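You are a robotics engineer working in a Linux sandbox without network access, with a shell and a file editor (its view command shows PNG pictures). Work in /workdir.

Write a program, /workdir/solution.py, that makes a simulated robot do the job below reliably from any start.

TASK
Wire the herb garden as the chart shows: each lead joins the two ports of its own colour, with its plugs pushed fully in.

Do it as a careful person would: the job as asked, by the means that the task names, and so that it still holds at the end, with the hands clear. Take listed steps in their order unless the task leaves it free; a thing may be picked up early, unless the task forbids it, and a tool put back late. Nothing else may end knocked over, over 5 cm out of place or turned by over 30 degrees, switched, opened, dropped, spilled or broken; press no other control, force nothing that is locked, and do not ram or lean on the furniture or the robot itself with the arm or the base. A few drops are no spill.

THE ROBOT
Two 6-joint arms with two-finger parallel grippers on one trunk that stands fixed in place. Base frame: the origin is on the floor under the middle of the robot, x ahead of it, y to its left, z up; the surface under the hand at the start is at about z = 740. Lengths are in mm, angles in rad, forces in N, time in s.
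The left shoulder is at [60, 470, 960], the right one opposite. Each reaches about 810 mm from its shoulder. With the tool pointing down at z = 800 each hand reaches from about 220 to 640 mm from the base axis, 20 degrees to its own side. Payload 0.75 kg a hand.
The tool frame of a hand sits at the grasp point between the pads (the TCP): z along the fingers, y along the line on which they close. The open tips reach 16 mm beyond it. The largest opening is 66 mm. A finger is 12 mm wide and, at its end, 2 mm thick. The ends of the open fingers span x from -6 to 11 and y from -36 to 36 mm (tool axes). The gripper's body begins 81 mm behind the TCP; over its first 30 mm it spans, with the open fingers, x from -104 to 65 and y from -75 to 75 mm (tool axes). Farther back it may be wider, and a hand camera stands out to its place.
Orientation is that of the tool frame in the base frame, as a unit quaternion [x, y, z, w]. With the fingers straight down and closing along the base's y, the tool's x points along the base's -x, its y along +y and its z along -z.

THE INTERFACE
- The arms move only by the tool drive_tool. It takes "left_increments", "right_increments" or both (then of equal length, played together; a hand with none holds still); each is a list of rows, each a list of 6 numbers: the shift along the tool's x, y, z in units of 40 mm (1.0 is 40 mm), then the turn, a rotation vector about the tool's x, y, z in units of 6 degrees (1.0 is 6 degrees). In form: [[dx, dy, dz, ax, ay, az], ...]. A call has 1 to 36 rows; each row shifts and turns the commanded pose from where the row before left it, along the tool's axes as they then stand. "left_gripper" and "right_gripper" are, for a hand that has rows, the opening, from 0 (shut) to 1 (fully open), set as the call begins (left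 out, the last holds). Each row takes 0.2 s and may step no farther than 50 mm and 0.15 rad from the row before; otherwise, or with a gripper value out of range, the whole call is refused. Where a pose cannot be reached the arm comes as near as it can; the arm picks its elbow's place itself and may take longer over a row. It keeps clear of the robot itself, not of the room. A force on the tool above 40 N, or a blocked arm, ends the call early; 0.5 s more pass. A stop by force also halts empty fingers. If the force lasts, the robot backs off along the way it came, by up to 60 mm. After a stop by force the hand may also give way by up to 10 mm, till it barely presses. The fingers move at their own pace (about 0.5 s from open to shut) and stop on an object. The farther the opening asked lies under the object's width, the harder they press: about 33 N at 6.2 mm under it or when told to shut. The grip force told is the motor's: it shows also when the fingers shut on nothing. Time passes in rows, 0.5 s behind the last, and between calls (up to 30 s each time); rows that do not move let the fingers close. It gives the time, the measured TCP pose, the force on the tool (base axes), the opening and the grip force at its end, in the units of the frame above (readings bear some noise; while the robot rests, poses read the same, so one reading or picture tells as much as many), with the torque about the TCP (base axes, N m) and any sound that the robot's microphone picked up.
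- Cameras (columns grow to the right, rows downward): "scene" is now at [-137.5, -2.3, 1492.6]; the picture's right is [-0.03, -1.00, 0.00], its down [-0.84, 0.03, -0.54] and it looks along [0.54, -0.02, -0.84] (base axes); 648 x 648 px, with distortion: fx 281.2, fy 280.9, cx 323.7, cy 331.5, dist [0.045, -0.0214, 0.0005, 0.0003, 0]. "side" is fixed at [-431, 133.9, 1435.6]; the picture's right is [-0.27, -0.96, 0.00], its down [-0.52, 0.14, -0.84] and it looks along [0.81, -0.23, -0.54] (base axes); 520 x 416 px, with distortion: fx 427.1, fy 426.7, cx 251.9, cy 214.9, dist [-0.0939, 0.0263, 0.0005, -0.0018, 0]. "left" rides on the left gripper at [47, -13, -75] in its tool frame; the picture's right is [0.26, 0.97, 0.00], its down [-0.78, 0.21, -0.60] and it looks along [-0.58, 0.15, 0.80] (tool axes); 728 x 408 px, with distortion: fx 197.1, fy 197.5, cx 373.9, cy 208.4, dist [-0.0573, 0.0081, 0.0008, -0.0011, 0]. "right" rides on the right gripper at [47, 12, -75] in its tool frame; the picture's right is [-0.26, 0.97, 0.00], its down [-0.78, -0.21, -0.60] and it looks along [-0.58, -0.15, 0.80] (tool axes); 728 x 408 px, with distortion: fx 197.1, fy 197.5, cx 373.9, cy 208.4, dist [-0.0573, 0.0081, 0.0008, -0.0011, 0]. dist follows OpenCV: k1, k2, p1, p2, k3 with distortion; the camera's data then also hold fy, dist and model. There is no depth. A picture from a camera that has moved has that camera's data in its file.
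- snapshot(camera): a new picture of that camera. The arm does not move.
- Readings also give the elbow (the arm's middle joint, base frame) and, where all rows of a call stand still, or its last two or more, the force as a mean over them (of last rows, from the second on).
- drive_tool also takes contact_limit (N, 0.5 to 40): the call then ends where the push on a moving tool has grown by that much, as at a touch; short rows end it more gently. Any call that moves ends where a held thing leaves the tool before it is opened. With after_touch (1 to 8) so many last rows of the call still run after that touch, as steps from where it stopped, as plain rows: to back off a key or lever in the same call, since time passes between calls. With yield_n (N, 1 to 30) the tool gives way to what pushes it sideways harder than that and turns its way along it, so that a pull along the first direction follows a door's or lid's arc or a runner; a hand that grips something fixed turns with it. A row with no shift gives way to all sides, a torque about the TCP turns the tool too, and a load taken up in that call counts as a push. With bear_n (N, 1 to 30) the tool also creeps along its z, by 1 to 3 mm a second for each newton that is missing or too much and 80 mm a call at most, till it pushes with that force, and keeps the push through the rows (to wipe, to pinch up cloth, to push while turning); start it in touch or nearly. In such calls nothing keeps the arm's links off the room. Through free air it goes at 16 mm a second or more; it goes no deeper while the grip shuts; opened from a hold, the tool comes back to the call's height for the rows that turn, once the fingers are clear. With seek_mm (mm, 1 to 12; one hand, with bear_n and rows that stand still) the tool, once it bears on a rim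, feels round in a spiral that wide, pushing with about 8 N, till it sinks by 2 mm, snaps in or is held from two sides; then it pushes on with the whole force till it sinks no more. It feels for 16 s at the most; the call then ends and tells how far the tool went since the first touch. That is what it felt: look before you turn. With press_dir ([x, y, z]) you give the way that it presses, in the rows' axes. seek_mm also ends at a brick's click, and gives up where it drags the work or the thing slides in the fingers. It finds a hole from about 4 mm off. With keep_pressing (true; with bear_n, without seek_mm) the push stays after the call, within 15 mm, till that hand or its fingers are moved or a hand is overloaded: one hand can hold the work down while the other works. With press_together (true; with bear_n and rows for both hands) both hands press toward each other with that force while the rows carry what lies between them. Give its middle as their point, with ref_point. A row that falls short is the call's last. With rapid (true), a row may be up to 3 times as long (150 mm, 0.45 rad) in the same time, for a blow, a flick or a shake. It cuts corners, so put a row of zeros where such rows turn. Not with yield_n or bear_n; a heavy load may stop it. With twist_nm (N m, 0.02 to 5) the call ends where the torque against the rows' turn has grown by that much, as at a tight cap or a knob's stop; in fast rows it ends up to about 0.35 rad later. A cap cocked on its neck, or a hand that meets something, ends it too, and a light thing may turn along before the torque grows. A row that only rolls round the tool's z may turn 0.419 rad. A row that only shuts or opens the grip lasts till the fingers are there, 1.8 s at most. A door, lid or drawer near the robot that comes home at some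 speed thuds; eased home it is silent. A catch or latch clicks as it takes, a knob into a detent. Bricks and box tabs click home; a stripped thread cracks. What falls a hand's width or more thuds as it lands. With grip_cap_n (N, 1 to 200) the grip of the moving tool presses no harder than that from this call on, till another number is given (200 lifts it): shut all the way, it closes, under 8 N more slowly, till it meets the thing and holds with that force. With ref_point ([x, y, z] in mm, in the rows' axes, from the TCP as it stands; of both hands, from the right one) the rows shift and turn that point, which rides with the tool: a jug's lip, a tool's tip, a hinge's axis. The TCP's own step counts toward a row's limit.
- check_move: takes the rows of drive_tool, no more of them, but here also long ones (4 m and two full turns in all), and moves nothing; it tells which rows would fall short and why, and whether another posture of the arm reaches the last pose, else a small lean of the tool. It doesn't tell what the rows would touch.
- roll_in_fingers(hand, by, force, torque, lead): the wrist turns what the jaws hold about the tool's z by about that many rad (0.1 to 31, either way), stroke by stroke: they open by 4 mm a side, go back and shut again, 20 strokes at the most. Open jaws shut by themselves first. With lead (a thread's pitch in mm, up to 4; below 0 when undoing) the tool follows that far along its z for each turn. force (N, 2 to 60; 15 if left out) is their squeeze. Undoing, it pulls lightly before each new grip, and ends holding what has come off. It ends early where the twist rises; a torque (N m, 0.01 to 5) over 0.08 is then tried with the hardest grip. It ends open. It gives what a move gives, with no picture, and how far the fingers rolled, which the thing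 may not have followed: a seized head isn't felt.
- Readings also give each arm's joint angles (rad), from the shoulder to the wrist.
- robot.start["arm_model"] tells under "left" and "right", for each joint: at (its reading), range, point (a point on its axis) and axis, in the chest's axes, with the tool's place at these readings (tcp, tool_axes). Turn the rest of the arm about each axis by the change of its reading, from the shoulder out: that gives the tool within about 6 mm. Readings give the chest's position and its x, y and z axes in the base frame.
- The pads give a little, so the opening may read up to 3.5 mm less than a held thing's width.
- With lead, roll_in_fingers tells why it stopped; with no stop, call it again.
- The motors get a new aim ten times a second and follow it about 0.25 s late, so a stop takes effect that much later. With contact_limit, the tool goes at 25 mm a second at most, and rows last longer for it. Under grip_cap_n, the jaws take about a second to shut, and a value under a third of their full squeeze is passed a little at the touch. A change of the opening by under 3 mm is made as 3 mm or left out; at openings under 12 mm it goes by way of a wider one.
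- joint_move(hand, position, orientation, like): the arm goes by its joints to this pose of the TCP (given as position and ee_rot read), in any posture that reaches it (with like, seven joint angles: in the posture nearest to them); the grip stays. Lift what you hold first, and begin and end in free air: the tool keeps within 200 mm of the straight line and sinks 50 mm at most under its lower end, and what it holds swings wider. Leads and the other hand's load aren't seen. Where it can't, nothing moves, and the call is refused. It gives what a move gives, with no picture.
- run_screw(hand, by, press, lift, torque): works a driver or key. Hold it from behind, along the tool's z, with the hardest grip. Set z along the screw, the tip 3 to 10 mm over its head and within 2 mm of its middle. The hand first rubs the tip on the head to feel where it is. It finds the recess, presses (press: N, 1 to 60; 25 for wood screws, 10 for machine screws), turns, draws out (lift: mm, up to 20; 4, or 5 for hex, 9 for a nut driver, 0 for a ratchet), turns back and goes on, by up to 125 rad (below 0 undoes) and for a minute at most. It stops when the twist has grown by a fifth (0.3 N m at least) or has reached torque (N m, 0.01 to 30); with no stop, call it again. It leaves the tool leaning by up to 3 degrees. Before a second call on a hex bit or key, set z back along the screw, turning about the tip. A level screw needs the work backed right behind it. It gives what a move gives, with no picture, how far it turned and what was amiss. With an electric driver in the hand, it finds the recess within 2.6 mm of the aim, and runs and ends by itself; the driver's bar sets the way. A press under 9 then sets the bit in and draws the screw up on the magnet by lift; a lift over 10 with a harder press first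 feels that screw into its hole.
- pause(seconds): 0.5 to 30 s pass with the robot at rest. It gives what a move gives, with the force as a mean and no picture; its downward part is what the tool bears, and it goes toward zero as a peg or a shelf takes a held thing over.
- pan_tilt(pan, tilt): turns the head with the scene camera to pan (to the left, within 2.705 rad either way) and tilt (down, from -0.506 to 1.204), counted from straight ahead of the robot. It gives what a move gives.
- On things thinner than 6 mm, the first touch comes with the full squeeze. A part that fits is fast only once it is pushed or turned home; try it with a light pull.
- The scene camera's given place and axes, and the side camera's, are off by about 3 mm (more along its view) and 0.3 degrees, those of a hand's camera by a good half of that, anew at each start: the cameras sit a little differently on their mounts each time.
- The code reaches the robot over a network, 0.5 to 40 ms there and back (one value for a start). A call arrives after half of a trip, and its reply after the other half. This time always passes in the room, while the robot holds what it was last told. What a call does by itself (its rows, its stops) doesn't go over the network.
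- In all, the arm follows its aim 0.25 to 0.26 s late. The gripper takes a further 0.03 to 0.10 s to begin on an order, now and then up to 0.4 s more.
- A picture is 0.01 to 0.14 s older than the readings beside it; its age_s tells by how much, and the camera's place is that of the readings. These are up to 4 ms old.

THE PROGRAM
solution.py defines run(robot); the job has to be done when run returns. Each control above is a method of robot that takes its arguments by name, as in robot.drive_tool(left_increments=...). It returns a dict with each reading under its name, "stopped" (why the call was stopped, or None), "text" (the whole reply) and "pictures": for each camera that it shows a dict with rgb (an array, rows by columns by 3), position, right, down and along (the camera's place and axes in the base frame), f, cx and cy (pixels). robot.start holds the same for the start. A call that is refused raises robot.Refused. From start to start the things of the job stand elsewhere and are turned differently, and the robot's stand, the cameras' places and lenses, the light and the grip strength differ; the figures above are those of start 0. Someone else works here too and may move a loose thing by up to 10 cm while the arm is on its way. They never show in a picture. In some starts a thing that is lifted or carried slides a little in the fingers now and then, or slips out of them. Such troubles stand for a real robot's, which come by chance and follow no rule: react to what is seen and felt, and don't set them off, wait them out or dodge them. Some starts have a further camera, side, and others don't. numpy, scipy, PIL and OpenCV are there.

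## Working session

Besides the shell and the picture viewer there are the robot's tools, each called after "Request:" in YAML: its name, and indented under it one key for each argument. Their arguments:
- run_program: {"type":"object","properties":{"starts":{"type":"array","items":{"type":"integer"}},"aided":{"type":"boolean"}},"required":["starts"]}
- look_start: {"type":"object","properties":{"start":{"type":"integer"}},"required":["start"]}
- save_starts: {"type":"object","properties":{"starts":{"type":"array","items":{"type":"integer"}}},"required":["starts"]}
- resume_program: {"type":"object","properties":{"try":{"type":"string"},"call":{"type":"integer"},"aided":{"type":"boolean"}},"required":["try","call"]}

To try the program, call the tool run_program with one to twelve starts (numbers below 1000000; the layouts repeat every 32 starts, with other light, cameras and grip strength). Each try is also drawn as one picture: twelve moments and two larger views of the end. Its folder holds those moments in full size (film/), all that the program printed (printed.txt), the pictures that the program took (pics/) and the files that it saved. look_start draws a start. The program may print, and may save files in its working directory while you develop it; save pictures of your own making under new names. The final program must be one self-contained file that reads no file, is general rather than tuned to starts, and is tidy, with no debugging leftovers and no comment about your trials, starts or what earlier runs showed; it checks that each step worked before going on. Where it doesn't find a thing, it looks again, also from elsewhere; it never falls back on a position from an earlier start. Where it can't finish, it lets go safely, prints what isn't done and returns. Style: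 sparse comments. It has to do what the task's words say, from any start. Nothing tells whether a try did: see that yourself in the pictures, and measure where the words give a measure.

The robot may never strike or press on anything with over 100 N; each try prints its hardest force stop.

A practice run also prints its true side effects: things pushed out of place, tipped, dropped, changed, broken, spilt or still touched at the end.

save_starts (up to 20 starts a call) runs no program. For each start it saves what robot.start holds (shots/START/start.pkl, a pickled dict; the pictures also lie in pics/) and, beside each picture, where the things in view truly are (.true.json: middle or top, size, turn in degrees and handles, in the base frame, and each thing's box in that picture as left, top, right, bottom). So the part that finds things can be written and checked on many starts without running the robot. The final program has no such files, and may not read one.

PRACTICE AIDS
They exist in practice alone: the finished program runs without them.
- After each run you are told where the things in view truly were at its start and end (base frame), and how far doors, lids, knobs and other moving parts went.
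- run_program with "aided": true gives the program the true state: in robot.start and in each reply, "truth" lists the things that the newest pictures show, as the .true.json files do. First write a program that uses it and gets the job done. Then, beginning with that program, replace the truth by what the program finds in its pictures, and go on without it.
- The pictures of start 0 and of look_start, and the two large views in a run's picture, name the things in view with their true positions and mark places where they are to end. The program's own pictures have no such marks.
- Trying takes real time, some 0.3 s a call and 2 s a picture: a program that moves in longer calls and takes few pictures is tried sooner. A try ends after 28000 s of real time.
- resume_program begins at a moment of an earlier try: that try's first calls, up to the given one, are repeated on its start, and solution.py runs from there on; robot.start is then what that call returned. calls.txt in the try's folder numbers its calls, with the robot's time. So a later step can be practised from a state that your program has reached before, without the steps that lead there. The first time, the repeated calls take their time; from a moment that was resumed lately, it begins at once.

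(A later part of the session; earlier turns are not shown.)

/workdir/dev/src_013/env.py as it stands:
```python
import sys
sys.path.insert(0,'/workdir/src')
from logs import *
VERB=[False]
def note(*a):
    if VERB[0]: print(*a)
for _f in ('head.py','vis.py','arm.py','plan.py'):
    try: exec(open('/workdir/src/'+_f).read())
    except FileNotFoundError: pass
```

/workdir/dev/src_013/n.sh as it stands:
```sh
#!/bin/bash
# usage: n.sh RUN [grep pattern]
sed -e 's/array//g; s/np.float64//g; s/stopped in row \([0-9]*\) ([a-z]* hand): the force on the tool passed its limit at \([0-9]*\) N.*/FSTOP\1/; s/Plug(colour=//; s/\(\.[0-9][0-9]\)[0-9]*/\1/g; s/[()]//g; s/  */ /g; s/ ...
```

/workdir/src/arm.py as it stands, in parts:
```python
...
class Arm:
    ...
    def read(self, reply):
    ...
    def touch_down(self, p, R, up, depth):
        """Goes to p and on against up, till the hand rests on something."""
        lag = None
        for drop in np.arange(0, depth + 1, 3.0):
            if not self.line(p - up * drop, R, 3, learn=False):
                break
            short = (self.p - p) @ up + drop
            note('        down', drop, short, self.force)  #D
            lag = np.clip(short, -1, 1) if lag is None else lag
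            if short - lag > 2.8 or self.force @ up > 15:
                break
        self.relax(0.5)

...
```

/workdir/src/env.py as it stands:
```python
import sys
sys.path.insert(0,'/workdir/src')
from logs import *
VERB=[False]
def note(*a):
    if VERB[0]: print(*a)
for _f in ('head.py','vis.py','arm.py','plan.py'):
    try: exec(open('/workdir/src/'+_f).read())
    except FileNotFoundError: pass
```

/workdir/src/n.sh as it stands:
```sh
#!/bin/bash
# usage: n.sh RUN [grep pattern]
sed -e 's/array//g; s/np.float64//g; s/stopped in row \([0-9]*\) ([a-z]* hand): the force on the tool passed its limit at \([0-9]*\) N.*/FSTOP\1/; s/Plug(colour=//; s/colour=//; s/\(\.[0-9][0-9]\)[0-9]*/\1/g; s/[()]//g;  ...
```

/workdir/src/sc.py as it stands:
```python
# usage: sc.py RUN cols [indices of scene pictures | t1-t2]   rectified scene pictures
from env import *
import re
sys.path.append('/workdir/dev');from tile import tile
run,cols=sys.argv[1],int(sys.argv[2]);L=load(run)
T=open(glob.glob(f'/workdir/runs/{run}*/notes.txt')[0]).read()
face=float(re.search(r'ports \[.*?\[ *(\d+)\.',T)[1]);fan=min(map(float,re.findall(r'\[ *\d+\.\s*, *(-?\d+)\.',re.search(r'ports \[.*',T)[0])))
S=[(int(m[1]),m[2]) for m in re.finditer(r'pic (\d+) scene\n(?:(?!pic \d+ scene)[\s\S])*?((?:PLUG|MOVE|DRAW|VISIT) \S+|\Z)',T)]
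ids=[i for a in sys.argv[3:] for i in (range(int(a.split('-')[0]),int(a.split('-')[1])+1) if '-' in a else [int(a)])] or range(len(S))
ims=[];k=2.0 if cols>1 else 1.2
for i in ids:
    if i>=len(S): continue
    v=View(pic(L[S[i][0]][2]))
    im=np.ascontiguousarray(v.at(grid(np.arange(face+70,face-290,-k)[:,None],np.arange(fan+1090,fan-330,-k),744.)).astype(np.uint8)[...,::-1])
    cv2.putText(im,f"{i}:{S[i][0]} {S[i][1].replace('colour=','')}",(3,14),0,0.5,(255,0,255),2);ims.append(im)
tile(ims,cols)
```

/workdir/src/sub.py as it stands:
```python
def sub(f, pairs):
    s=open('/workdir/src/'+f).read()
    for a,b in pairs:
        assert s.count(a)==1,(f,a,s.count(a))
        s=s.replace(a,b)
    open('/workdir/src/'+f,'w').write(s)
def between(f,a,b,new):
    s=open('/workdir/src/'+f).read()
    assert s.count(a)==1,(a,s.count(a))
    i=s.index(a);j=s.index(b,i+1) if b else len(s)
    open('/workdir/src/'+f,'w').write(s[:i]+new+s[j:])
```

```bash
cd /workdir/src; for s in 195 198; do W=150 ./n.sh 023_start$s | grep -B26 -A1 'FAIL yellow missed' | grep -vE 'track|lying fit' ; echo; done; W=150 ./n.sh 023_start195 | grep -B42 -A12 'FAIL blue no entry' | grep -vE 'track|held fit|ring'
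```

```text
 red [1.3, [395., 500.], 95, 1.09, [461., -84.], 275, 0.17, [403.5, 434.5], 280] [393, 502, 747, 95, 457, -97, 747, 96]
 orange [1.29, [380.5, -713. ], 275, 1.28, [349., -100.], 95, 0.24, [365. , -360.5], 280] [346, -91, 747, 96, 376, -722, 747, 92]
 yellow [1.27, [422.5, -394.5], 265, 1.13, [456.5, 10.5], 85, 0.39, [458. , -19.5], 275] [454, 17, 747, 66, 416, -406, 747, 84]
 green [1.17, [432.5, 262. ], 90, 1.13, [423. , -119.5], 260] [429, 266, 747, 90, 418, -133, 747, 84]
 blue [1.17, [470.5, -660. ], 276, 1.06, [479. , -108.5], 85] [474, -102, 747, 86, 465, -669, 747, 94]
 options [67, 'yellow', 10, 'D', 73, 'green', -120, 'D', 310, 'blue', -108, 'P', 388, 'red', -84, 'M', 480, 'blue', -108, 'M', 638, 'orange', -100, 'P
DRAW 'yellow' [456.5 10.5 747. ] 85 left [-15. 0. 0.] [460. 410. 747.] t 135.30
 pic 118 left
 lying 1.30 [456. 4. 747.] 79.58 [456.1, 7.1, 743.1], [0.2, 1. , -0.1]
 pic 120 left
 lying 1.30 [452.1 3.1 743.1] 79.58 [452.7, 5.4, 742.6], [0.2, 1. , -0.1]
 pic 122 left
 lying 1.30 [449.7 2.4 742.6] 79.58 [451.4, 4.2, 742.4], [0.2, 1. , -0.1]
 fingers blocked 78.24 at 0 nudge [3.9 -0.7 -0. ] covered 0.00 dip 5.24
 down 0.00 2.87 [-15.5 13.6 3.5]
 down 3.00 5.87 [-13.9 14.3 7.8]
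 touch [5.4 -5.2 -10.8] [-7.2 6. -2.8]
 shut 0.00 [-0.5 -1.1 26.6]
 FAIL yellow missed

 red [1.18, [387., 475.], 85, 1.06, [463., -94.], 275] [385, 490, 747, 89, 465, -99, 747, 92]
 orange [1.05, [325., -127.], 85, 0.96, [308. , -734.5], 270, 0.17, [321.5, -184.5], 265] [328, -108, 747, 92, 313, -740, 747, 87]
 yellow [1.19, [421. , -391.5], 270, 1.07, [445., 7.], 90] [447, 27, 747, 92, 424, -397, 747, 85]
 green [1.05, [452.5, 191. ], 75, 0.81, [359. , -172.5], 235] [454, 206, 747, 77, 352, -178, 748, 11]
 blue [1.01, [357., -683.], 275, 0.93, [368.5, -137.5], 95] [369, -119, 747, 95, 363, -686, 747, 91]
 options [68, 'yellow', 7, 'D', 74, 'green', -172, 'D', 268, 'red', -94, 'M', 480, 'yellow', -392, 'M', 480, 'yellow', 7, 'M', 480, 'green', 191, 'M']
DRAW 'yellow' [445. 7. 747.] 90 left [0. -10. 0.] [354. 398. 747.] t 141.80
 pic 121 left
 lying 1.30 [450.5 20. 747. ] 90.00 [450.9, 21.1, 746.8], [0. , 1. , -0.1]
 pic 123 left
 lying 1.30 [448.4 18.6 746.8] 90.00 [449.6, 20.7, 745.1], [0., 1., -0.]
 pic 125 left
 lying 1.30 [449.6 19.2 745.1] 90.00 [450. , 19.9, 745.5], [0., 1., -0.]
 fingers blocked 14.73 at 0 nudge [-8. 0.1 0. ] covered 23.60 dip 3.13
 down 0.00 0.27 [-2.7 0.7 2.8]
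 down 3.00 3.23 [-9.3 9.3 5. ]
 touch [0.1 1.5 -6.2] [11.9 -13.9 -3.8]
 shut 0.00 [4.9 0.2 21.5]
 FAIL yellow missed

 mouth [566.6 -118.3 774.5] [6.6 -22.3 -7.5]
 pic 226 right
 lying fit True [476. , -111.1, 751.8], [0.1, 1. , -0. ], 0.78
 lying 1.30 [477. -103. 747.] 85.42 [476. , -111.1, 751.8], [0.1, 1. , -0. ]
 pic 228 right
 lying fit True [477.8, -112.8, 751.8], [0.1, 1. , -0.1], 0.75
 lying 1.30 [478. -110.6 751.8] 85.42 [477.8, -112.8, 751.8], [0.1, 1. , -0.1]
 pic 230 right
 lying fit True [478.7, -112.6, 750.3], [0.1, 1. , -0. ], 0.75
 lying 1.30 [479.3 -109.8 751.8] 85.42 [478.7, -112.6, 750.3], [0.1, 1. , -0. ]
 fingers blocked 0.00 at 0 nudge None covered 0.00 dip 3.30
 down 0.00 -1.07 [0.3 0.9 3.4]
 down 3.00 1.93 [-12.9 -8.3 6.7]
 touch [-2.6 -1.5 -4.3] [8.7 4.5 -4.3]
 shut 11.90 [1.7 -1.9 23.2]
 pic 239 right
 leads 29
 pic 240 right
 held [0.4, -2. , 24.1], 29.0 11.90 [433, -102, 804, 171, 90] [1.7 -1.9 23.2] 30.00
 aim -26 [0.5 -0.6 0.2] [0. 0. 0.] [-10.9 -9.9 2.5] [496, -100, 783, 80, 92]
 aim -12 [0.2 0.7 -0.9] [0. 0.3 -0.1] [-12. -11.6 3.3] [510, -99, 780, 79, 92]
 pic 245 right
 held [-0.8, -2.8, 27.2], 25.5 11.90 [510, -99, 780, 79, 92] [0.4 -2. 24.1] 29.50
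 aim -3 [-0.4 -0.4 -0.7] [0. -0.1 0.4] [-12.8 -10.9 3. ] [517, -100, 783, 90, 90]
 aim 8 [-0.4 0.1 -0.1] [0. 0.1 0.8] [-14. -11.8 1.8] [528, -100, 783, 103, 88]
 CUT right stopped in row 5 right hand: the held thing left the tool; the commanded pose is now the measured one []
 push F 6.00 18.72 d 13.67 g 6.11 [-3.3 8. ] [7.2 7. -1.3] False [531, -100, 781, 83, 91]
 pic 253 right
 held None 0.00 [] [-0.8 -2.8 27.2] 27.50
 FAIL blue no entry
 pic 258 scene
VISIT blue [560. -96. 782.] False
 pic 262 right
 arch 0.31 [564.4 -116.4 773.2]
 seated 19.5, 0, 2 0.53 [530.7, -117.2, 771.5], [1., 0., 0.], 0.90
 RESULT blue 19.95 False [531, -100, 781, 83, 91] t 311.80
 again 12.60 [1.7 -0. -0.5]
```

```bash
cd /workdir/src; cat > q9.py <<'E'
import re,glob,sys,numpy as np
np.set_printoptions(precision=1,suppress=True,linewidth=200)
rows=[]
for run in sys.argv[1:]:
  for d in sorted(glob.glob(f'/workdir/runs/{run}*')):
    T=open(d+'/notes.txt').read()
    for m in re.finditer(r'fingers blocked (\S+).*?(nudge (?:None|\[.*?\]))?\s*covered.*?dip (\S+)\n([\s\S]*?) shut (\S+) \[(.*?)\]([\s\S]{0,500})',T):
        downs=[(float(a),float(b),float(c.split()[2])) for a,b,c in re.findall(r'down (\S+) (\S+) \[(.*?)\]',m[4])]
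        t=[float(x.split()[2]) for x in re.findall(r'touch \[(.*?)\]',m[4])]
        h=re.search(r'held \(array\(\[(.*?)\]',m[7].split('scene')[0])
        rows.append((t[0],d[-6:],float(m[1]),(m[2] or '')[6:10],float(m[3]),np.array(downs)[:,1],np.array(downs)[:,2],m[5],h and h[1].split(',')[2]))
rows.sort(key=lambda r:r[0])
print(len(rows),np.percentile([r[0] for r in rows],[5,25,50,75,95]))
for r in rows[:24]: print(*r)
E
python3 q9.py 022 023
```

```text
200 [-4.4 -2.5 -0.3  1.1  3.4]
-10.8 art195 78.24 [ 3. 5.24 [2.9 5.9] [3.5 7.8] 0.00 None
-7.3 start9 12.08  2.44 [3.9] [7.5] 12.20  22.7
-6.2 art198 14.73 [-8. 3.13 [0.3 3.2] [2.8 5. ] 0.00 None
-6.0 start8 45.12  -3.93 [1.4 3.8] [ 7.2 14.4] 12.70  20.4
-5.8 tart13 0.0  -0.47 [0.3 2.8] [10.  23.5] 12.50 None
-5.5 tart13 0.0  -3.75 [0.  2.5] [10.7 25.4] 12.50  21.1
-5.4 start9 0.0  -6.85 [0.6 3.5] [ 5.9 16.5] 12.20 None
-5.2 art193 56.44 [ 4. -1.42 [0.1 2.7 5. ] [ 7.3 11.6 18.3] 12.60  22.9
-4.6 art193 50.36 [-8. 4.92 [0.3 1.8 3.7] [-7.2  9.4 17.5] 12.60 None
-4.5 tart13 0.0  -0.49 [-0.5  2.6] [ 5.  11.2] 12.50  18.3
-4.4 start8 0.0  -4.12 [-0.4  1.5  4.4] [ 4.8 13.4 21.1] 12.70  19.2
-4.3 tart10 0.0  -4.86 [0.6 1.7 4.5] [ 6.8 12.6 23.4] 12.80 None
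-4.3 art195 0.0 None 3.3 [-1.1  1.9] [3.4 6.7] 11.90  24.1
-4.3 art199 0.0 None 5.82 [ 0.9  1.2  4.  -0.3  0.9  3.8] [ 5.6  8.7 15.2  5.3  9.8 14.1] 12.90 None
-4.2 start9 0.01  -3.26 [-0.9  1.9] [ 6.2 10.2] 12.60  17.2
-4.1 start9 0.0  -0.42 [-0.2  1.1  4. ] [ 4.   7.7 15.2] 12.60 None
-4.1 art195 0.0 None -5.26 [0.8 2.5 5.5] [ 4.9  8.6 18.4] 12.60  16.3
-4.0 tart13 0.06  -1.78 [0.1 1.5 4.3] [ 5.4 10.3 20.7] 12.50  20.4
-3.9 tart10 0.0  -2.93 [0.9 1.2 4. ] [ 5.6  8.6 18. ] 12.80 None
-3.9 art193 23.29 [ 0. -1.57 [0.9 1.  3.5] [ 5.7  8.4 19.9] 12.60  18. 
-3.8 tart13 0.0  -0.38 [0.3 1.6 4.8] [ 3.8  9.5 14.1] 12.70  17.8
-3.6 tart13 0.0  8.88 [0.2 2.1 4.  0.3 1.2 4.2] [ 8.1  8.4 12.5  4.7  7.7 14. ] 12.50 None
-3.5 art193 0.0 None 0.08 [-0.4  0.8  3.6] [ 6.   6.8 13.8] 12.40 None
-3.4 start9 0.0  1.53 [-0.6  1.7  4.7] [ 6.4  7.  13.5] 12.60  18.7
```

```bash
cd /workdir/src; python3 - <<'E'
from sub import *
sub('arm.py',[("""            if short - lag > 2.8 or self.force @ up > 15:
""","""            if short - lag > (2.8 if self.force @ up > 9 else 5.5) or self.force @ up > 15:
""")])
E
sh mk; for f in head vis arm plan job; do cp $f.py ${f}_024.py; done
```

```text
(no output)
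```

Request:
run_program:
  starts: [203,204,206,207,208,209,210,211,212,213,214,215]
  aided: true

```text
start 203: the program ran to its end; ended at 1502 s after 1136 calls; force stops 9, the hardest at 41 N; side effects: none; picture: runs/024_start203/film.png
truly, at the start (base frame, mm): red lead middle [440.0, 28.0, 743.0]; red plug middle [410.0, 327.0, 747.0], turned 6.0 degrees; red plug middle [469.0, -272.0, 747.0], turned -175.0 degrees; yellow lead middle [415.0, -130.0, 744.0]; yellow plug middle [400.0, 82.0, 747.0], turned 4.0 degrees; yellow plug middle [428.0, -342.0, 747.0], turned -177.0 degrees; green lead middle [372.0, 1.0, 744.0]; green plug middle [390.0, 200.0, 747.0], turned 175.0 degrees; green plug middle [356.0, -199.0, 747.0], turned -4.0 degrees; blue lead middle [327.0, -223.0, 743.0]; blue plug middle [310.0, 63.0, 747.0], turned 9.0 degrees; blue plug middle [328.0, -510.0, 747.0], turned 179.0 degrees; orange lead middle [346.0, -127.0, 743.0]; orange plug middle [323.0, 188.0, 747.0], turned 4.0 degrees; orange plug middle [366.0, -443.0, 747.0], turned -177.0 degrees
truly, at the end (base frame, mm): red lead middle [380.0, 158.0, 757.0]; red plug middle [501.0, 300.0, 782.0], turned -89.0 degrees; red plug middle [501.0, -8.0, 782.0], turned 90.0 degrees; yellow lead middle [404.0, 135.0, 762.0]; yellow plug middle [501.0, 165.0, 782.0], turned -89.0 degrees; yellow plug middle [501.0, 34.0, 782.0], turned -90.0 degrees; green lead middle [393.0, -190.0, 764.0]; green plug middle [501.0, -134.0, 782.0], turned 89.0 degrees; green plug middle [501.0, -240.0, 782.0], turned -91.0 degrees; blue lead middle [362.0, -190.0, 758.0]; blue plug middle [501.0, -50.0, 782.0], turned 87.0 degrees; blue plug middle [501.0,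 -330.0, 782.0], turned -95.0 degrees; orange lead middle [358.0, -276.0, 755.0]; orange plug middle [501.0, -92.0, 782.0], turned 90.0 degrees; orange plug middle [501.0, -430.0, 782.0], turned 90.0 degrees

start 204: the program ran to its end; ended at 1313 s after 983 calls; force stops 11, the hardest at 40 N; side effects: none; picture: runs/024_start204/film.png
truly, at the start (base frame, mm): red lead middle [486.0, -17.0, 743.0]; red plug middle [451.0, 282.0, 747.0], turned 7.0 degrees; red plug middle [520.0, -316.0, 747.0], turned -174.0 degrees; yellow lead middle [423.0, -115.0, 744.0]; yellow plug middle [446.0, 96.0, 747.0], turned -5.0 degrees; yellow plug middle [401.0, -326.0, 747.0], turned 176.0 degrees; green lead middle [416.0, 66.0, 744.0]; green plug middle [411.0, 266.0, 747.0], turned 180.0 degrees; green plug middle [420.0, -134.0, 747.0], turned 4.0 degrees; blue lead middle [425.0, -257.0, 744.0]; blue plug middle [389.0, 27.0, 747.0], turned 2.0 degrees; blue plug middle [465.0, -541.0, 747.0], turned -172.0 degrees; orange lead middle [336.0, -31.0, 743.0]; orange plug middle [326.0, 285.0, 747.0], turned 2.0 degrees; orange plug middle [344.0, -347.0, 747.0], turned -179.0 degrees
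truly, at the end (base frame, mm): red lead middle [411.0, 160.0, 757.0]; red plug middle [551.0, 300.0, 782.0], turned -91.0 degrees; red plug middle [551.0, -8.0, 782.0], turned 91.0 degrees; yellow lead middle [438.0, 100.0, 763.0]; yellow plug middle [551.0, 165.0, 782.0], turned 90.0 degrees; yellow plug middle [551.0, 34.0, 782.0], turned 91.0 degrees; green lead middle [444.0, -189.0, 763.0]; green plug middle [551.0, -134.0, 782.0], turned 89.0 degrees; green plug middle [551.0, -240.0, 782.0], turned 93.0 degrees; blue lead middle [417.0, -205.0, 756.0]; blue plug middle [551.0, -50.0, 782.0], turned 90.0 degrees; blue plug middle [551.0, -330.0, 782.0], turned -98.0 degrees; orange lead middle [403.0, -259.0, 756.0]; orange plug middle [551.0, -92.0, 782.0], turned 90.0 degrees; orange plug middle [551.0, -430.0, 782.0], turned 93.0 degrees

start 206: the program ran to its end; ended at 1292 s after 961 calls; force stops 7, the hardest at 46 N; side effects: none; picture: runs/024_start206/film.png
truly, at the start (base frame, mm): red lead middle [354.0, -3.0, 744.0]; red plug middle [361.0, 298.0, 747.0], turned 177.0 degrees; red plug middle [346.0, -304.0, 747.0], turned -2.0 degrees; yellow lead middle [443.0, -52.0, 744.0]; yellow plug middle [437.0, 160.0, 747.0], turned 3.0 degrees; yellow plug middle [435.0, -264.0, 747.0], turned 176.0 degrees; green lead middle [465.0, 95.0, 744.0]; green plug middle [470.0, 294.0, 747.0], turned 178.0 degrees; green plug middle [459.0, -105.0, 747.0], turned -3.0 degrees; blue lead middle [348.0, -218.0, 743.0]; blue plug middle [328.0, 66.0, 747.0], turned -7.0 degrees; blue plug middle [386.0, -503.0, 747.0], turned -176.0 degrees; orange lead middle [352.0, 108.0, 744.0]; orange plug middle [318.0, 422.0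, 747.0], turned -175.0 degrees; orange plug middle [384.0, -206.0, 747.0], turned 1.0 degrees
truly, at the end (base frame, mm): red lead middle [358.0, 146.0, 758.0]; red plug middle [501.0, 300.0, 782.0], turned -90.0 degrees; red plug middle [501.0, -8.0, 782.0], turned -91.0 degrees; yellow lead middle [389.0, 101.0, 762.0]; yellow plug middle [501.0, 165.0, 782.0], turned 90.0 degrees; yellow plug middle [501.0, 34.0, 782.0], turned 90.0 degrees; green lead middle [394.0, -189.0, 762.0]; green plug middle [501.0, -134.0, 782.0], turned 89.0 degrees; green plug middle [501.0, -240.0, 782.0], turned -91.0 degrees; blue lead middle [367.0, -206.0, 757.0]; blue plug middle [501.0, -50.0, 782.0], turned 88.0 degrees; blue plug middle [501.0, -330.0, 782.0], turned -91.0 degrees; orange lead middle [353.0, -259.0, 757.0]; orange plug middle [501.0, -92.0, 782.0], turned 89.0 degrees; orange plug middle [500.0, -430.0, 782.0], turned 79.0 degrees

start 207: the program ran to its end; ended at 1029 s after 760 calls; force stops 2, the hardest at 40 N; side effects: none; picture: runs/024_start207/film.png
truly, at the start (base frame, mm): red lead middle [488.0, -83.0, 743.0]; red plug middle [449.0, 216.0, 747.0], turned 8.0 degrees; red plug middle [525.0, -381.0, 747.0], turned -173.0 degrees; yellow lead middle [454.0, -124.0, 744.0]; yellow plug middle [455.0, 89.0, 747.0], turned 0.0 degrees; yellow plug middle [453.0, -336.0, 747.0], turned 179.0 degrees; green lead middle [516.0, -40.0, 744.0]; green plug middle [510.0, 160.0, 747.0], turned -179.0 degrees; green plug middle [523.0, -240.0, 747.0], turned 2.0 degrees; blue lead middle [372.0, -262.0, 743.0]; blue plug middle [385.0, 24.0, 747.0], turned -2.0 degrees; blue plug middle [357.0, -549.0, 747.0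], turned 177.0 degrees; orange lead middle [329.0, 24.0, 743.0]; orange plug middle [338.0, 339.0, 747.0], turned -1.0 degrees; orange plug middle [318.0, -292.0, 747.0], turned 178.0 degrees
truly, at the end (base frame, mm): red lead middle [409.0, 108.0, 758.0]; red plug middle [551.0, 250.0, 782.0], turned -90.0 degrees; red plug middle [551.0, -58.0, 782.0], turned -90.0 degrees; yellow lead middle [438.0, 50.0, 764.0]; yellow plug middle [551.0, 115.0, 782.0], turned -89.0 degrees; yellow plug middle [551.0, -16.0, 782.0], turned 91.0 degrees; green lead middle [443.0, -240.0, 765.0]; green plug middle [551.0, -184.0, 782.0], turned 89.0 degrees; green plug middle [551.0, -290.0, 782.0], turned 91.0 degrees; blue lead middle [412.0, -240.0, 759.0]; blue plug middle [551.0, -100.0, 782.0], turned 88.0 degrees; blue plug middle [551.0, -380.0, 782.0], turned 91.0 degrees; orange lead middle [405.0, -321.0, 756.0]; orange plug middle [551.0, -142.0, 782.0], turned 89.0 degrees; orange plug middle [551.0, -480.0, 782.0], turned -90.0 degrees

start 208: the program ran to its end; ended at 1140 s after 819 calls; force stops 0; side effects: none; picture: runs/024_start208/film.png
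truly, at the start (base frame, mm): red lead middle [435.0, -51.0, 743.0]; red plug middle [439.0, 250.0, 747.0], turned 0.0 degrees; red plug middle [429.0, -352.0, 747.0], turned 179.0 degrees; yellow lead middle [470.0, -66.0, 744.0]; yellow plug middle [470.0, 147.0, 747.0], turned 0.0 degrees; yellow plug middle [469.0, -278.0, 747.0], turned 179.0 degrees; green lead middle [369.0, 71.0, 744.0]; green plug middle [388.0, 270.0, 747.0], turned 174.0 degrees; green plug middle [350.0, -128.0, 747.0], turned -5.0 degrees; blue lead middle [339.0, -95.0, 743.0]; blue plug middle [353.0, 191.0, 747.0], turned -6.0 degrees; blue plug middle [332.0, -382.0, 747.0], turned 177.0 degrees; orange lead middle [321.0, 83.0, 743.0]; orange plug middle [352.0, 398.0, 747.0], turned -6.0 degrees; orange plug middle [289.0, -232.0, 747.0], turned 174.0 degrees
truly, at the end (base frame, mm): red lead middle [358.0, 145.0, 758.0]; red plug middle [501.0, 300.0, 782.0], turned -90.0 degrees; red plug middle [501.0, -8.0, 782.0], turned -91.0 degrees; yellow lead middle [389.0, 100.0, 762.0]; yellow plug middle [501.0, 165.0, 782.0], turned 90.0 degrees; yellow plug middle [501.0, 34.0, 782.0], turned 90.0 degrees; green lead middle [394.0, -189.0, 762.0]; green plug middle [501.0, -134.0, 782.0], turned 88.0 degrees; green plug middle [501.0, -240.0, 782.0], turned -92.0 degrees; blue lead middle [367.0, -205.0, 758.0]; blue plug middle [501.0, -50.0, 782.0], turned 89.0 degrees; blue plug middle [501.0, -330.0, 782.0], turned -91.0 degrees; orange lead middle [353.0, -259.0, 756.0]; orange plug middle [501.0, -92.0, 782.0], turned -77.0 degrees; orange plug middle [501.0, -430.0, 782.0], turned 91.0 degrees

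start 209: the program ran to its end; ended at 1099 s after 779 calls; force stops 6, the hardest at 40 N; side effects: none; picture: runs/024_start209/film.png
truly, at the start (base frame, mm): red lead middle [465.0, -13.0, 744.0]; red plug middle [446.0, 281.0, 747.0], turned -7.0 degrees; red plug middle [455.0, -305.0, 747.0], turned 167.0 degrees; yellow lead middle [450.0, -79.0, 744.0]; yellow plug middle [467.0, 133.0, 747.0], turned 1.0 degrees; yellow plug middle [429.0, -290.0, 747.0], turned 178.0 degrees; green lead middle [338.0, 57.0, 744.0]; green plug middle [334.0, 246.0, 747.0], turned 10.0 degrees; green plug middle [229.0, -80.0, 746.0], turned 124.0 degrees; blue lead middle [354.0, -169.0, 744.0]; blue plug middle [328.0, 114.0, 747.0], turned -4.0 degrees; blue plug middle [375.0, -453.0, 747.0], turned -176.0 degrees; orange lead middle [296.0, -114.0, 743.0]; orange plug middle [269.0, 201.0, 747.0], turned 5.0 degrees; orange plug middle [322.0, -429.0, 747.0], turned -176.0 degrees
truly, at the end (base frame, mm): red lead middle [358.0, 163.0, 758.0]; red plug middle [501.0, 300.0, 782.0], turned 90.0 degrees; red plug middle [501.0, -8.0, 782.0], turned 90.0 degrees; yellow lead middle [390.0, 107.0, 765.0]; yellow plug middle [501.0, 165.0, 782.0], turned 91.0 degrees; yellow plug middle [501.0, 34.0, 782.0], turned 90.0 degrees; green lead middle [394.0, -190.0, 762.0]; green plug middle [501.0, -134.0, 782.0], turned 89.0 degrees; green plug middle [501.0, -240.0, 782.0], turned 92.0 degrees; blue lead middle [364.0, -203.0, 759.0]; blue plug middle [501.0, -50.0, 782.0], turned -91.0 degrees; blue plug middle [500.0, -330.0, 782.0], turned -88.0 degrees; orange lead middle [353.0, -260.0, 757.0]; orange plug middle [501.0, -92.0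, 782.0], turned 89.0 degrees; orange plug middle [501.0, -430.0, 782.0], turned 90.0 degrees

start 210: the program ran to its end; ended at 1115 s after 827 calls; force stops 1, the hardest at 40 N; side effects: none; picture: runs/024_start210/film.png
truly, at the start (base frame, mm): red lead middle [466.0, -30.0, 743.0]; red plug middle [464.0, 271.0, 747.0], turned 1.0 degrees; red plug middle [466.0, -331.0, 747.0], turned 180.0 degrees; yellow lead middle [375.0, -155.0, 748.0]; yellow plug middle [289.0, 30.0, 747.0], turned -133.0 degrees; yellow plug middle [391.0, -364.0, 747.0], turned 0.0 degrees; green lead middle [378.0, 49.0, 744.0]; green plug middle [389.0, 249.0, 747.0], turned 174.0 degrees; green plug middle [370.0, -150.0, 747.0], turned 1.0 degrees; blue lead middle [347.0, -184.0, 745.0]; blue plug middle [380.0, 98.0, 747.0], turned -19.0 degrees; blue plug middle [359.0, -470.0, 747.0], turned -176.0 degrees; orange lead middle [358.0, -116.0, 743.0]; orange plug middle [297.0, 193.0, 747.0], turned 14.0 degrees; orange plug middle [425.0, -424.0, 747.0], turned -172.0 degrees
truly, at the end (base frame, mm): red lead middle [358.0, 145.0, 757.0]; red plug middle [501.0, 300.0, 782.0], turned 92.0 degrees; red plug middle [501.0, -8.0, 782.0], turned 90.0 degrees; yellow lead middle [389.0, 100.0, 762.0]; yellow plug middle [501.0, 165.0, 782.0], turned 90.0 degrees; yellow plug middle [501.0, 34.0, 782.0], turned 91.0 degrees; green lead middle [394.0, -190.0, 762.0]; green plug middle [501.0, -134.0, 782.0], turned -89.0 degrees; green plug middle [501.0, -240.0, 782.0], turned -92.0 degrees; blue lead middle [369.0, -213.0, 758.0]; blue plug middle [501.0, -50.0, 782.0], turned 89.0 degrees; blue plug middle [501.0, -330.0, 782.0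], turned 91.0 degrees; orange lead middle [364.0, -241.0, 756.0]; orange plug middle [501.0, -92.0, 782.0], turned 76.0 degrees; orange plug middle [501.0, -430.0, 782.0], turned 90.0 degrees

start 211: the program ran to its end; ended at 1106 s after 806 calls; force stops 3, the hardest at 40 N; side effects: none; picture: runs/024_start211/film.png
truly, at the start (base frame, mm): red lead middle [455.0, -50.0, 743.0]; red plug middle [444.0, 251.0, 747.0], turned 3.0 degrees; red plug middle [465.0, -350.0, 747.0], turned -179.0 degrees; yellow lead middle [401.0, -73.0, 744.0]; yellow plug middle [359.0, 133.0, 753.0], turned 123.0 degrees; yellow plug middle [410.0, -285.0, 747.0], turned 179.0 degrees; green lead middle [346.0, -16.0, 744.0]; green plug middle [354.0, 184.0, 747.0], turned -3.0 degrees; green plug middle [334.0, -216.0, 747.0], turned 176.0 degrees; blue lead middle [323.0, -111.0, 743.0]; blue plug middle [322.0, 176.0, 747.0], turned 1.0 degrees; blue plug middle [323.0, -398.0, 747.0], turned 179.0 degrees; orange lead middle [397.0, 72.0, 743.0]; orange plug middle [419.0, 387.0, 747.0], turned -4.0 degrees; orange plug middle [373.0, -243.0, 747.0], turned 175.0 degrees
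truly, at the end (base frame, mm): red lead middle [358.0, 145.0, 757.0]; red plug middle [501.0, 300.0, 782.0], turned 91.0 degrees; red plug middle [500.0, -8.0, 782.0], turned 90.0 degrees; yellow lead middle [389.0, 100.0, 762.0]; yellow plug middle [501.0, 165.0, 782.0], turned 90.0 degrees; yellow plug middle [501.0, 34.0, 782.0], turned 90.0 degrees; green lead middle [393.0, -189.0, 765.0]; green plug middle [501.0, -134.0, 782.0], turned 89.0 degrees; green plug middle [501.0, -240.0, 782.0], turned 93.0 degrees; blue lead middle [362.0, -189.0, 759.0]; blue plug middle [501.0, -50.0, 782.0], turned 90.0 degrees; blue plug middle [501.0, -330.0, 782.0], turned 92.0 degrees; orange lead middle [355.0, -273.0, 755.0]; orange plug middle [501.0, -92.0, 782.0], turned 89.0 degrees; orange plug middle [501.0, -430.0, 782.0], turned 90.0 degrees

start 212: the program ran to its end; ended at 1467 s after 1200 calls; force stops 3, the hardest at 40 N; side effects: hg yellow lead a on the floor; hg yellow lead b on the floor; picture: runs/024_start212/film.png
truly, at the start (base frame, mm): red lead middle [496.0, 43.0, 743.0]; red plug middle [479.0, 344.0, 747.0], turned 4.0 degrees; red plug middle [512.0, -257.0, 747.0], turned -177.0 degrees; yellow lead middle [478.0, -91.0, 744.0]; yellow plug middle [506.0, 120.0, 747.0], turned -16.0 degrees; yellow plug middle [450.0, -301.0, 747.0], turned 170.0 degrees; green lead middle [377.0, -21.0, 753.0]; green plug middle [414.0, 172.0, 747.0], turned 163.0 degrees; green plug middle [405.0, -214.0, 747.0], turned 10.0 degrees; blue lead middle [392.0, -190.0, 743.0]; blue plug middle [371.0, 96.0, 747.0], turned 5.0 degrees; blue plug middle [412.0, -477.0, 747.0], turned -176.0 degrees; orange lead middle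 [435.0, -19.0, 744.0]; orange plug middle [436.0, 296.0, 747.0], turned 177.0 degrees; orange plug middle [464.0, -332.0, 747.0], turned -25.0 degrees
truly, at the end (base frame, mm): red lead middle [327.0, -19.0, 746.0]; red plug middle [373.0, 146.0, 747.0], turned -53.0 degrees; red plug middle [551.0, -58.0, 782.0], turned -91.0 degrees; yellow lead middle [429.0, -848.0, 6.0]; yellow plug middle [394.0, -993.0, 7.0], turned -43.0 degrees; yellow plug middle [316.0, -871.0, 7.0], turned -34.0 degrees; green lead middle [443.0, -238.0, 765.0]; green plug middle [551.0, -184.0, 782.0], turned 90.0 degrees; green plug middle [551.0, -290.0, 782.0], turned 93.0 degrees; blue lead middle [412.0, -240.0, 758.0]; blue plug middle [551.0, -100.0, 782.0], turned -89.0 degrees; blue plug middle [551.0, -380.0, 782.0], turned -91.0 degrees; orange lead middle [409.0, -329.0, 755.0]; orange plug middle [551.0, -142.0, 782.0], turned 89.0 degrees; orange plug middle [551.0, -480.0, 782.0], turned -90.0 degrees
Not done: the yellow port at y = -740 has no plug pushed home.
Not done: the red port at y = -322 has no plug pushed home.
Not done: the yellow port at y = 122 has no plug pushed home.

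start 213: the program ran to its end; ended at 1113 s after 847 calls; force stops 5, the hardest at 40 N; side effects: none; picture: runs/024_start213/film.png
truly, at the start (base frame, mm): red lead middle [505.0, -10.0, 743.0]; red plug middle [512.0, 291.0, 747.0], turned -1.0 degrees; red plug middle [494.0, -311.0, 747.0], turned 178.0 degrees; yellow lead middle [436.0, -143.0, 744.0]; yellow plug middle [432.0, 70.0, 747.0], turned 1.0 degrees; yellow plug middle [438.0, -355.0, 747.0], turned -180.0 degrees; green lead middle [405.0, 27.0, 744.0]; green plug middle [408.0, 227.0, 747.0], turned 179.0 degrees; green plug middle [404.0, -173.0, 747.0], turned 0.0 degrees; blue lead middle [483.0, -213.0, 744.0]; blue plug middle [534.0, 70.0, 747.0], turned -13.0 degrees; blue plug middle [449.0, -497.0, 747.0], turned 174.0 degrees; orange lead middle [347.0, -209.0, 743.0]; orange plug middle [348.0, 107.0, 747.0], turned 0.0 degrees; orange plug middle [344.0, -525.0, 747.0], turned 179.0 degrees
truly, at the end (base frame, mm): red lead middle [408.0, 100.0, 757.0]; red plug middle [551.0, 250.0, 782.0], turned -90.0 degrees; red plug middle [551.0, -58.0, 782.0], turned -90.0 degrees; yellow lead middle [439.0, 51.0, 762.0]; yellow plug middle [551.0, 115.0, 782.0], turned -86.0 degrees; yellow plug middle [551.0, -16.0, 782.0], turned 90.0 degrees; green lead middle [454.0, -259.0, 761.0]; green plug middle [551.0, -184.0, 782.0], turned 89.0 degrees; green plug middle [551.0, -290.0, 782.0], turned -92.0 degrees; blue lead middle [418.0, -221.0, 755.0]; blue plug middle [551.0, -100.0, 782.0], turned 89.0 degrees; blue plug middle [551.0, -380.0, 782.0], turned 91.0 degrees; orange lead middle [403.0, -309.0, 758.0]; orange plug middle [551.0,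 -142.0, 782.0], turned 63.0 degrees; orange plug middle [551.0, -480.0, 782.0], turned -90.0 degrees

start 214: the program ran to its end; ended at 2474 s after 2094 calls; force stops 21, the hardest at 40 N; side effects: none; picture: runs/024_start214/film.png
truly, at the start (base frame, mm): red lead middle [475.0, -28.0, 743.0]; red plug middle [455.0, 272.0, 747.0], turned 4.0 degrees; red plug middle [494.0, -328.0, 747.0], turned -177.0 degrees; yellow lead middle [529.0, 49.0, 744.0]; yellow plug middle [528.0, 262.0, 747.0], turned 1.0 degrees; yellow plug middle [528.0, -163.0, 747.0], turned 180.0 degrees; green lead middle [406.0, 59.0, 744.0]; green plug middle [415.0, 259.0, 747.0], turned 177.0 degrees; green plug middle [399.0, -141.0, 747.0], turned -2.0 degrees; blue lead middle [387.0, -36.0, 743.0]; blue plug middle [379.0, 251.0, 747.0], turned 2.0 degrees; blue plug middle [393.0, -322.0, 747.0], turned -179.0 degrees; orange lead middle [357.0, 67.0, 743.0]; orange plug middle [375.0, 382.0, 747.0], turned -3.0 degrees; orange plug middle [336.0, -248.0, 747.0], turned 176.0 degrees
truly, at the end (base frame, mm): red lead middle [326.0, 83.0, 745.0]; red plug middle [385.0, 225.0, 747.0], turned -66.0 degrees; red plug middle [551.0, 42.0, 782.0], turned 91.0 degrees; yellow lead middle [439.0, 152.0, 762.0]; yellow plug middle [551.0, 215.0, 782.0], turned 89.0 degrees; yellow plug middle [551.0, 84.0, 782.0], turned 91.0 degrees; green lead middle [443.0, -139.0, 765.0]; green plug middle [551.0, -84.0, 782.0], turned 89.0 degrees; green plug middle [551.0, -190.0, 782.0], turned 95.0 degrees; blue lead middle [427.0, -165.0, 757.0]; blue plug middle [551.0, 0.0, 782.0], turned 89.0 degrees; blue plug middle [551.0, -280.0, 782.0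], turned 93.0 degrees; orange lead middle [398.0, -263.0, 750.0]; orange plug middle [551.0, -42.0, 782.0], turned 90.0 degrees; orange plug middle [368.0, -572.0, 747.0], turned 157.0 degrees
Not done: the red port at y = 354 has no plug pushed home.
Not done: the orange port at y = -380 has no plug pushed home.

start 215: the program ran to its end; ended at 1226 s after 938 calls; force stops 2, the hardest at 40 N; side effects: none; picture: runs/024_start215/film.png
truly, at the start (base frame, mm): red lead middle [384.0, 1.0, 744.0]; red plug middle [332.0, 295.0, 747.0], turned 2.0 degrees; red plug middle [445.0, -293.0, 747.0], turned -169.0 degrees; yellow lead middle [392.0, -100.0, 746.0]; yellow plug middle [415.0, 112.0, 747.0], turned 179.0 degrees; yellow plug middle [355.0, -309.0, 747.0], turned -10.0 degrees; green lead middle [358.0, 18.0, 745.0]; green plug middle [393.0, 212.0, 747.0], turned -7.0 degrees; green plug middle [248.0, -133.0, 747.0], turned 120.0 degrees; blue lead middle [360.0, -153.0, 744.0]; blue plug middle [334.0, 130.0, 747.0], turned -4.0 degrees; blue plug middle [413.0, -433.0, 747.0], turned -175.0 degrees; orange lead middle [332.0, 38.0, 743.0]; orange plug middle [386.0, 349.0, 747.0], turned -10.0 degrees; orange plug middle [281.0, -274.0, 747.0], turned 170.0 degrees
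truly, at the end (base frame, mm): red lead middle [358.0, 145.0, 757.0]; red plug middle [501.0, 300.0, 782.0], turned 90.0 degrees; red plug middle [501.0, -8.0, 782.0], turned 90.0 degrees; yellow lead middle [386.0, 99.0, 762.0]; yellow plug middle [501.0, 165.0, 782.0], turned -90.0 degrees; yellow plug middle [501.0, 34.0, 782.0], turned -90.0 degrees; green lead middle [391.0, -182.0, 765.0]; green plug middle [501.0, -134.0, 782.0], turned -90.0 degrees; green plug middle [501.0, -240.0, 782.0], turned -90.0 degrees; blue lead middle [367.0, -215.0, 763.0]; blue plug middle [501.0, -50.0, 782.0], turned -91.0 degrees; blue plug middle [501.0, -330.0, 782.0], turned 85.0 degrees; orange lead middle [357.0, -277.0, 755.0]; orange plug middle [501.0, -92.0, 782.0], turned 89.0 degrees; orange plug middle [501.0, -430.0, 782.0], turned 90.0 degrees
```

```bash
cd /workdir/src; W=260 ./n.sh 024_start212 '^ports|PLUG|MOVE|DRAW|FAIL|SEARCH|TROUBLE|VISIT|RESULT.*False' | cut -c1-330 | head -40; python3 sc.py 024_start212 2 0-3
```

```text
ports 37.56 2.36
ports ['red', [556., -50., 782.], 'orange', [556., -474., 782.], 'yellow', [556., -10., 782.], 'green', [556., -286., 782.], 'blue', [556., -372., 782.], 'red', [556., 258., 782.], 'orange', [556., -134., 782.], 'yellow', [556., 122., 782.], 'green', [556., -1
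DRAW 'orange' [467. -316.5 747. ] 270 right [15. 0. 0.] [456. -714. 747.] t 8.10
 FAIL orange missed
DRAW 'red' [481. 344.5 747. ] 90 left [15. 0. 0.] [456. 498. 747.] t 43.80
DRAW 'blue' [413.5 -462.5 747. ] 280 right [15. 0. 0.] [414. -662. 747.] t 84.40
DRAW 'orange' [463.5 -318.5 747. ] 274 right [15. 0. 180.] [456. -714. 747.] t 123.20
DRAW 'yellow' [505. 114. 747.] 75 left [0. -18. 0.] [426. 412. 747.] t 162.70
DRAW 'green' [399. -205.5 747. ] 280 right [15. 0. 0.] [366. -576. 747.] t 207.60
MOVE 'red' [505. -70.5 747. ] 274 right [0. 18. 0.] None t 249.10
PLUG 'red' [424.5 -80. 747. ] 310 right [37. 0. 18.] [556. -50. 782.] t 294.70
PLUG 'yellow' [424.5 16. 747. ] 270 left [37. 0. -24.] [556. -10. 782.] t 366.60
 FAIL yellow waiting
ports 3.20 3.20
PLUG 'green' [401. -191.5 747. ] 94 right [30. 0. 0.] [556. -178. 782.] t 388.60
PLUG 'yellow' [422.5 16. 747. ] 265 left [37. 0. -18.] [554. -8. 782.] t 476.90
 FAIL yellow waiting
ports 1.98 1.98
DRAW 'yellow' [425. 16.5 747. ] 265 left [15. 0. 0.] [384. -60. 747.] t 498.60
DRAW 'yellow' [393. -42. 747.] 265 right [15. 0. 0.] [372. -980. 747.] t 538.00
DRAW 'orange' [449.5 -693. 747. ] 285 right [15. 0. 0.] [456. -764. 747.] t 584.80
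PLUG 'orange' [383. -178. 747.] 119 right [30. 0. 6.] [556. -134. 782.] t 621.20
PLUG 'blue' [363.5 -102.5 747. ] 94 right [30. 0. 12.] [556. -94. 782.] t 713.10
PLUG 'green' [381. -466.5 747. ] 270 right [30. 0. 0.] [556. -286. 782.] t 812.60
PLUG 'blue' [407.5 -566.5 747. ] 285 right [30. 0. -12.] [556. -372. 782.] t 889.00
PLUG 'red' [457. 461.5 747. ] 79 left [30. 0. 6.] [556. 258. 782.] t 964.70
 FAIL red waiting
ports 4.82 4.82
PLUG 'orange' [453. -677.5 747. ] 280 right [30. 0. 18.] [556. -474. 782.] t 984.50
PLUG 'red' [453. 459. 747.] 84 left [30. 0. 0.] [556. 258. 782.] t 1065.70
 FAIL red waiting
ports 1.30 1.30
MOVE 'red' [527.5 -53.5 747. ] 184 left [30. -34. 180.] None t 1086.10
 FAIL red unseen
SEARCH
PLUG 'red' [454.5 442. 747. ] 85 left [37. 0. -24.] [558. -8. 782.] t 1119.50
 FAIL red waiting
ports 1.43 1.43
PLUG 'red' [452.5 443.5 747. ] 448 left [37. 0. -18.] [556. -8. 782.] t 1142.50
 FAIL red waiting
```

```bash
cd /workdir/src; W=115 ./n.sh 024_start214 'PLUG|MOVE|DRAW|FAIL|SEARCH|TROUBLE|VISIT|RESULT'
```

```text
DRAW 'orange' [339. -238.5 747. ] 265 right [15. 0. 0.] [368. -620. 747.] t 7.70
DRAW 'red' [457.5 267. 747. ] 90 left [15. 0. 0.] [458. 594. 747.] t 52.50
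DRAW 'blue' [397. -313.5 747. ] 279 right [15. 0. 0.] [416. -570. 747.] t 92.80
DRAW 'yellow' [531. 257. 747.] 90 left [0. -26. 0.] [416. 508. 747.] t 131.30
DRAW 'green' [404.5 -128. 747. ] 270 right [15. 0. 0.] [452. -480. 747.] t 179.00
PLUG 'green' [427. -98. 747.] 90 right [37. 0. 12.] [558. -82. 782.] t 228.00
 RESULT green 0.28 True [551, -84, 782, 91, 89] t 311.20
MOVE 'red' [467. 15. 747.] 274 left [15. 0. 0.] None t 318.80
PLUG 'yellow' [473. 114. 747.] 285 left [37. 0. -12.] [558. 88. 782.] t 357.90
 RESULT yellow 1.22 True [551, 84, 782, 90, 90] t 438.10
PLUG 'orange' [362.5 -10. 747. ] 90 right [37. 0. 12.] [558. -42. 782.] t 446.40
 RESULT orange 1.17 True [551, -42, 782, 89, 90] t 533.90
PLUG 'red' [426.5 18.5 747. ] 274 left [37. 0. -18.] [558. 44. 782.] t 541.60
 RESULT red 0.98 True [551, 42, 782, 89, 90] t 623.70
PLUG 'blue' [391. -14.5 747. ] 94 right [37. 0. 24.] [558. 4. 782.] t 632.00
 RESULT blue 0.57 True [551, 0, 782, 89, 90] t 706.70
PLUG 'green' [419. -374. 747.] 280 right [30. 0. 0.] [558. -190. 782.] t 714.50
 RESULT green 2.36 True [551, -190, 782, 96, 91] t 783.80
PLUG 'yellow' [395. 407. 747.] 90 left [30. 0. 0.] [558. 218. 782.] t 790.70
 RESULT yellow 2.87 True [551, 215, 782, 91, 90] t 852.50
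PLUG 'blue' [415. -475.5 747. ] 275 right [30. 0. 0.] [558. -280. 782.] t 859.40
 RESULT blue 0.39 True [551, -280, 782, 93, 90] t 934.30
PLUG 'red' [460.5 553.5 747. ] 79 left [30. 0. 6.] [558. 354. 782.] t 941.00
 FAIL red no entry
PLUG 'red' [422.5 528.5 747. ] 85 left [30. 0. 6.] [558. 354. 782.] t 1034.50
 FAIL red no entry
PLUG 'red' [385. 511. 747.] 85 left [30. 0. 6.] [558. 354. 782.] t 1132.40
 FAIL red no entry
PLUG 'red' [427.5 492. 747. ] 64 left [30. 0. 6.] [558. 354. 782.] t 1219.90
 FAIL red no entry
PLUG 'red' [384.5 468. 747. ] 64 left [30. 0. 6.] [558. 354. 782.] t 1309.70
 FAIL red no entry
PLUG 'red' [417.5 438. 747. ] 55 left [30. 0. 6.] [558. 354. 782.] t 1416.60
 FAIL red no entry
PLUG 'red' [417. 366.5 747. ] 34 left [30. 0. 6.] [558. 354. 782.] t 1533.00
 FAIL red no entry
PLUG 'red' [403. 398.5 747. ] 29 left [30. 0. 6.] [558. 354. 782.] t 1623.20
 FAIL red no entry
PLUG 'red' [373.5 429. 747. ] 35 left [30. 0. 6.] [558. 354. 782.] t 1706.10
 FAIL red no entry
PLUG 'red' [378.5 365. 747. ] 40 left [30. 0. 6.] [558. 354. 782.] t 1795.00
 FAIL red no entry
PLUG 'red' [401.5 324. 747. ] 34 left [30. 0. 6.] [558. 354. 782.] t 1896.80
 FAIL red no entry
PLUG 'red' [415.5 287.5 747. ] 19 left [30. 0. 6.] [558. 354. 782.] t 1996.70
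 FAIL red no entry
PLUG 'red' [364.5 306.5 747. ] 25 left [30. 0. 6.] [558. 354. 782.] t 2102.20
 FAIL red no entry
PLUG 'red' [375.5 265. 747. ] 24 left [30. 0. 6.] [558. 354. 782.] t 2203.70
 FAIL red no entry
PLUG 'red' [412.5 246.5 747. ] 25 left [30. 0. 6.] [558. 354. 782.] t 2305.00
 FAIL red no entry
PLUG 'red' [438. 317.5 747. ] 19 left [30. 0. 6.] [558. 354. 782.] t 2381.40
 FAIL red no entry
```

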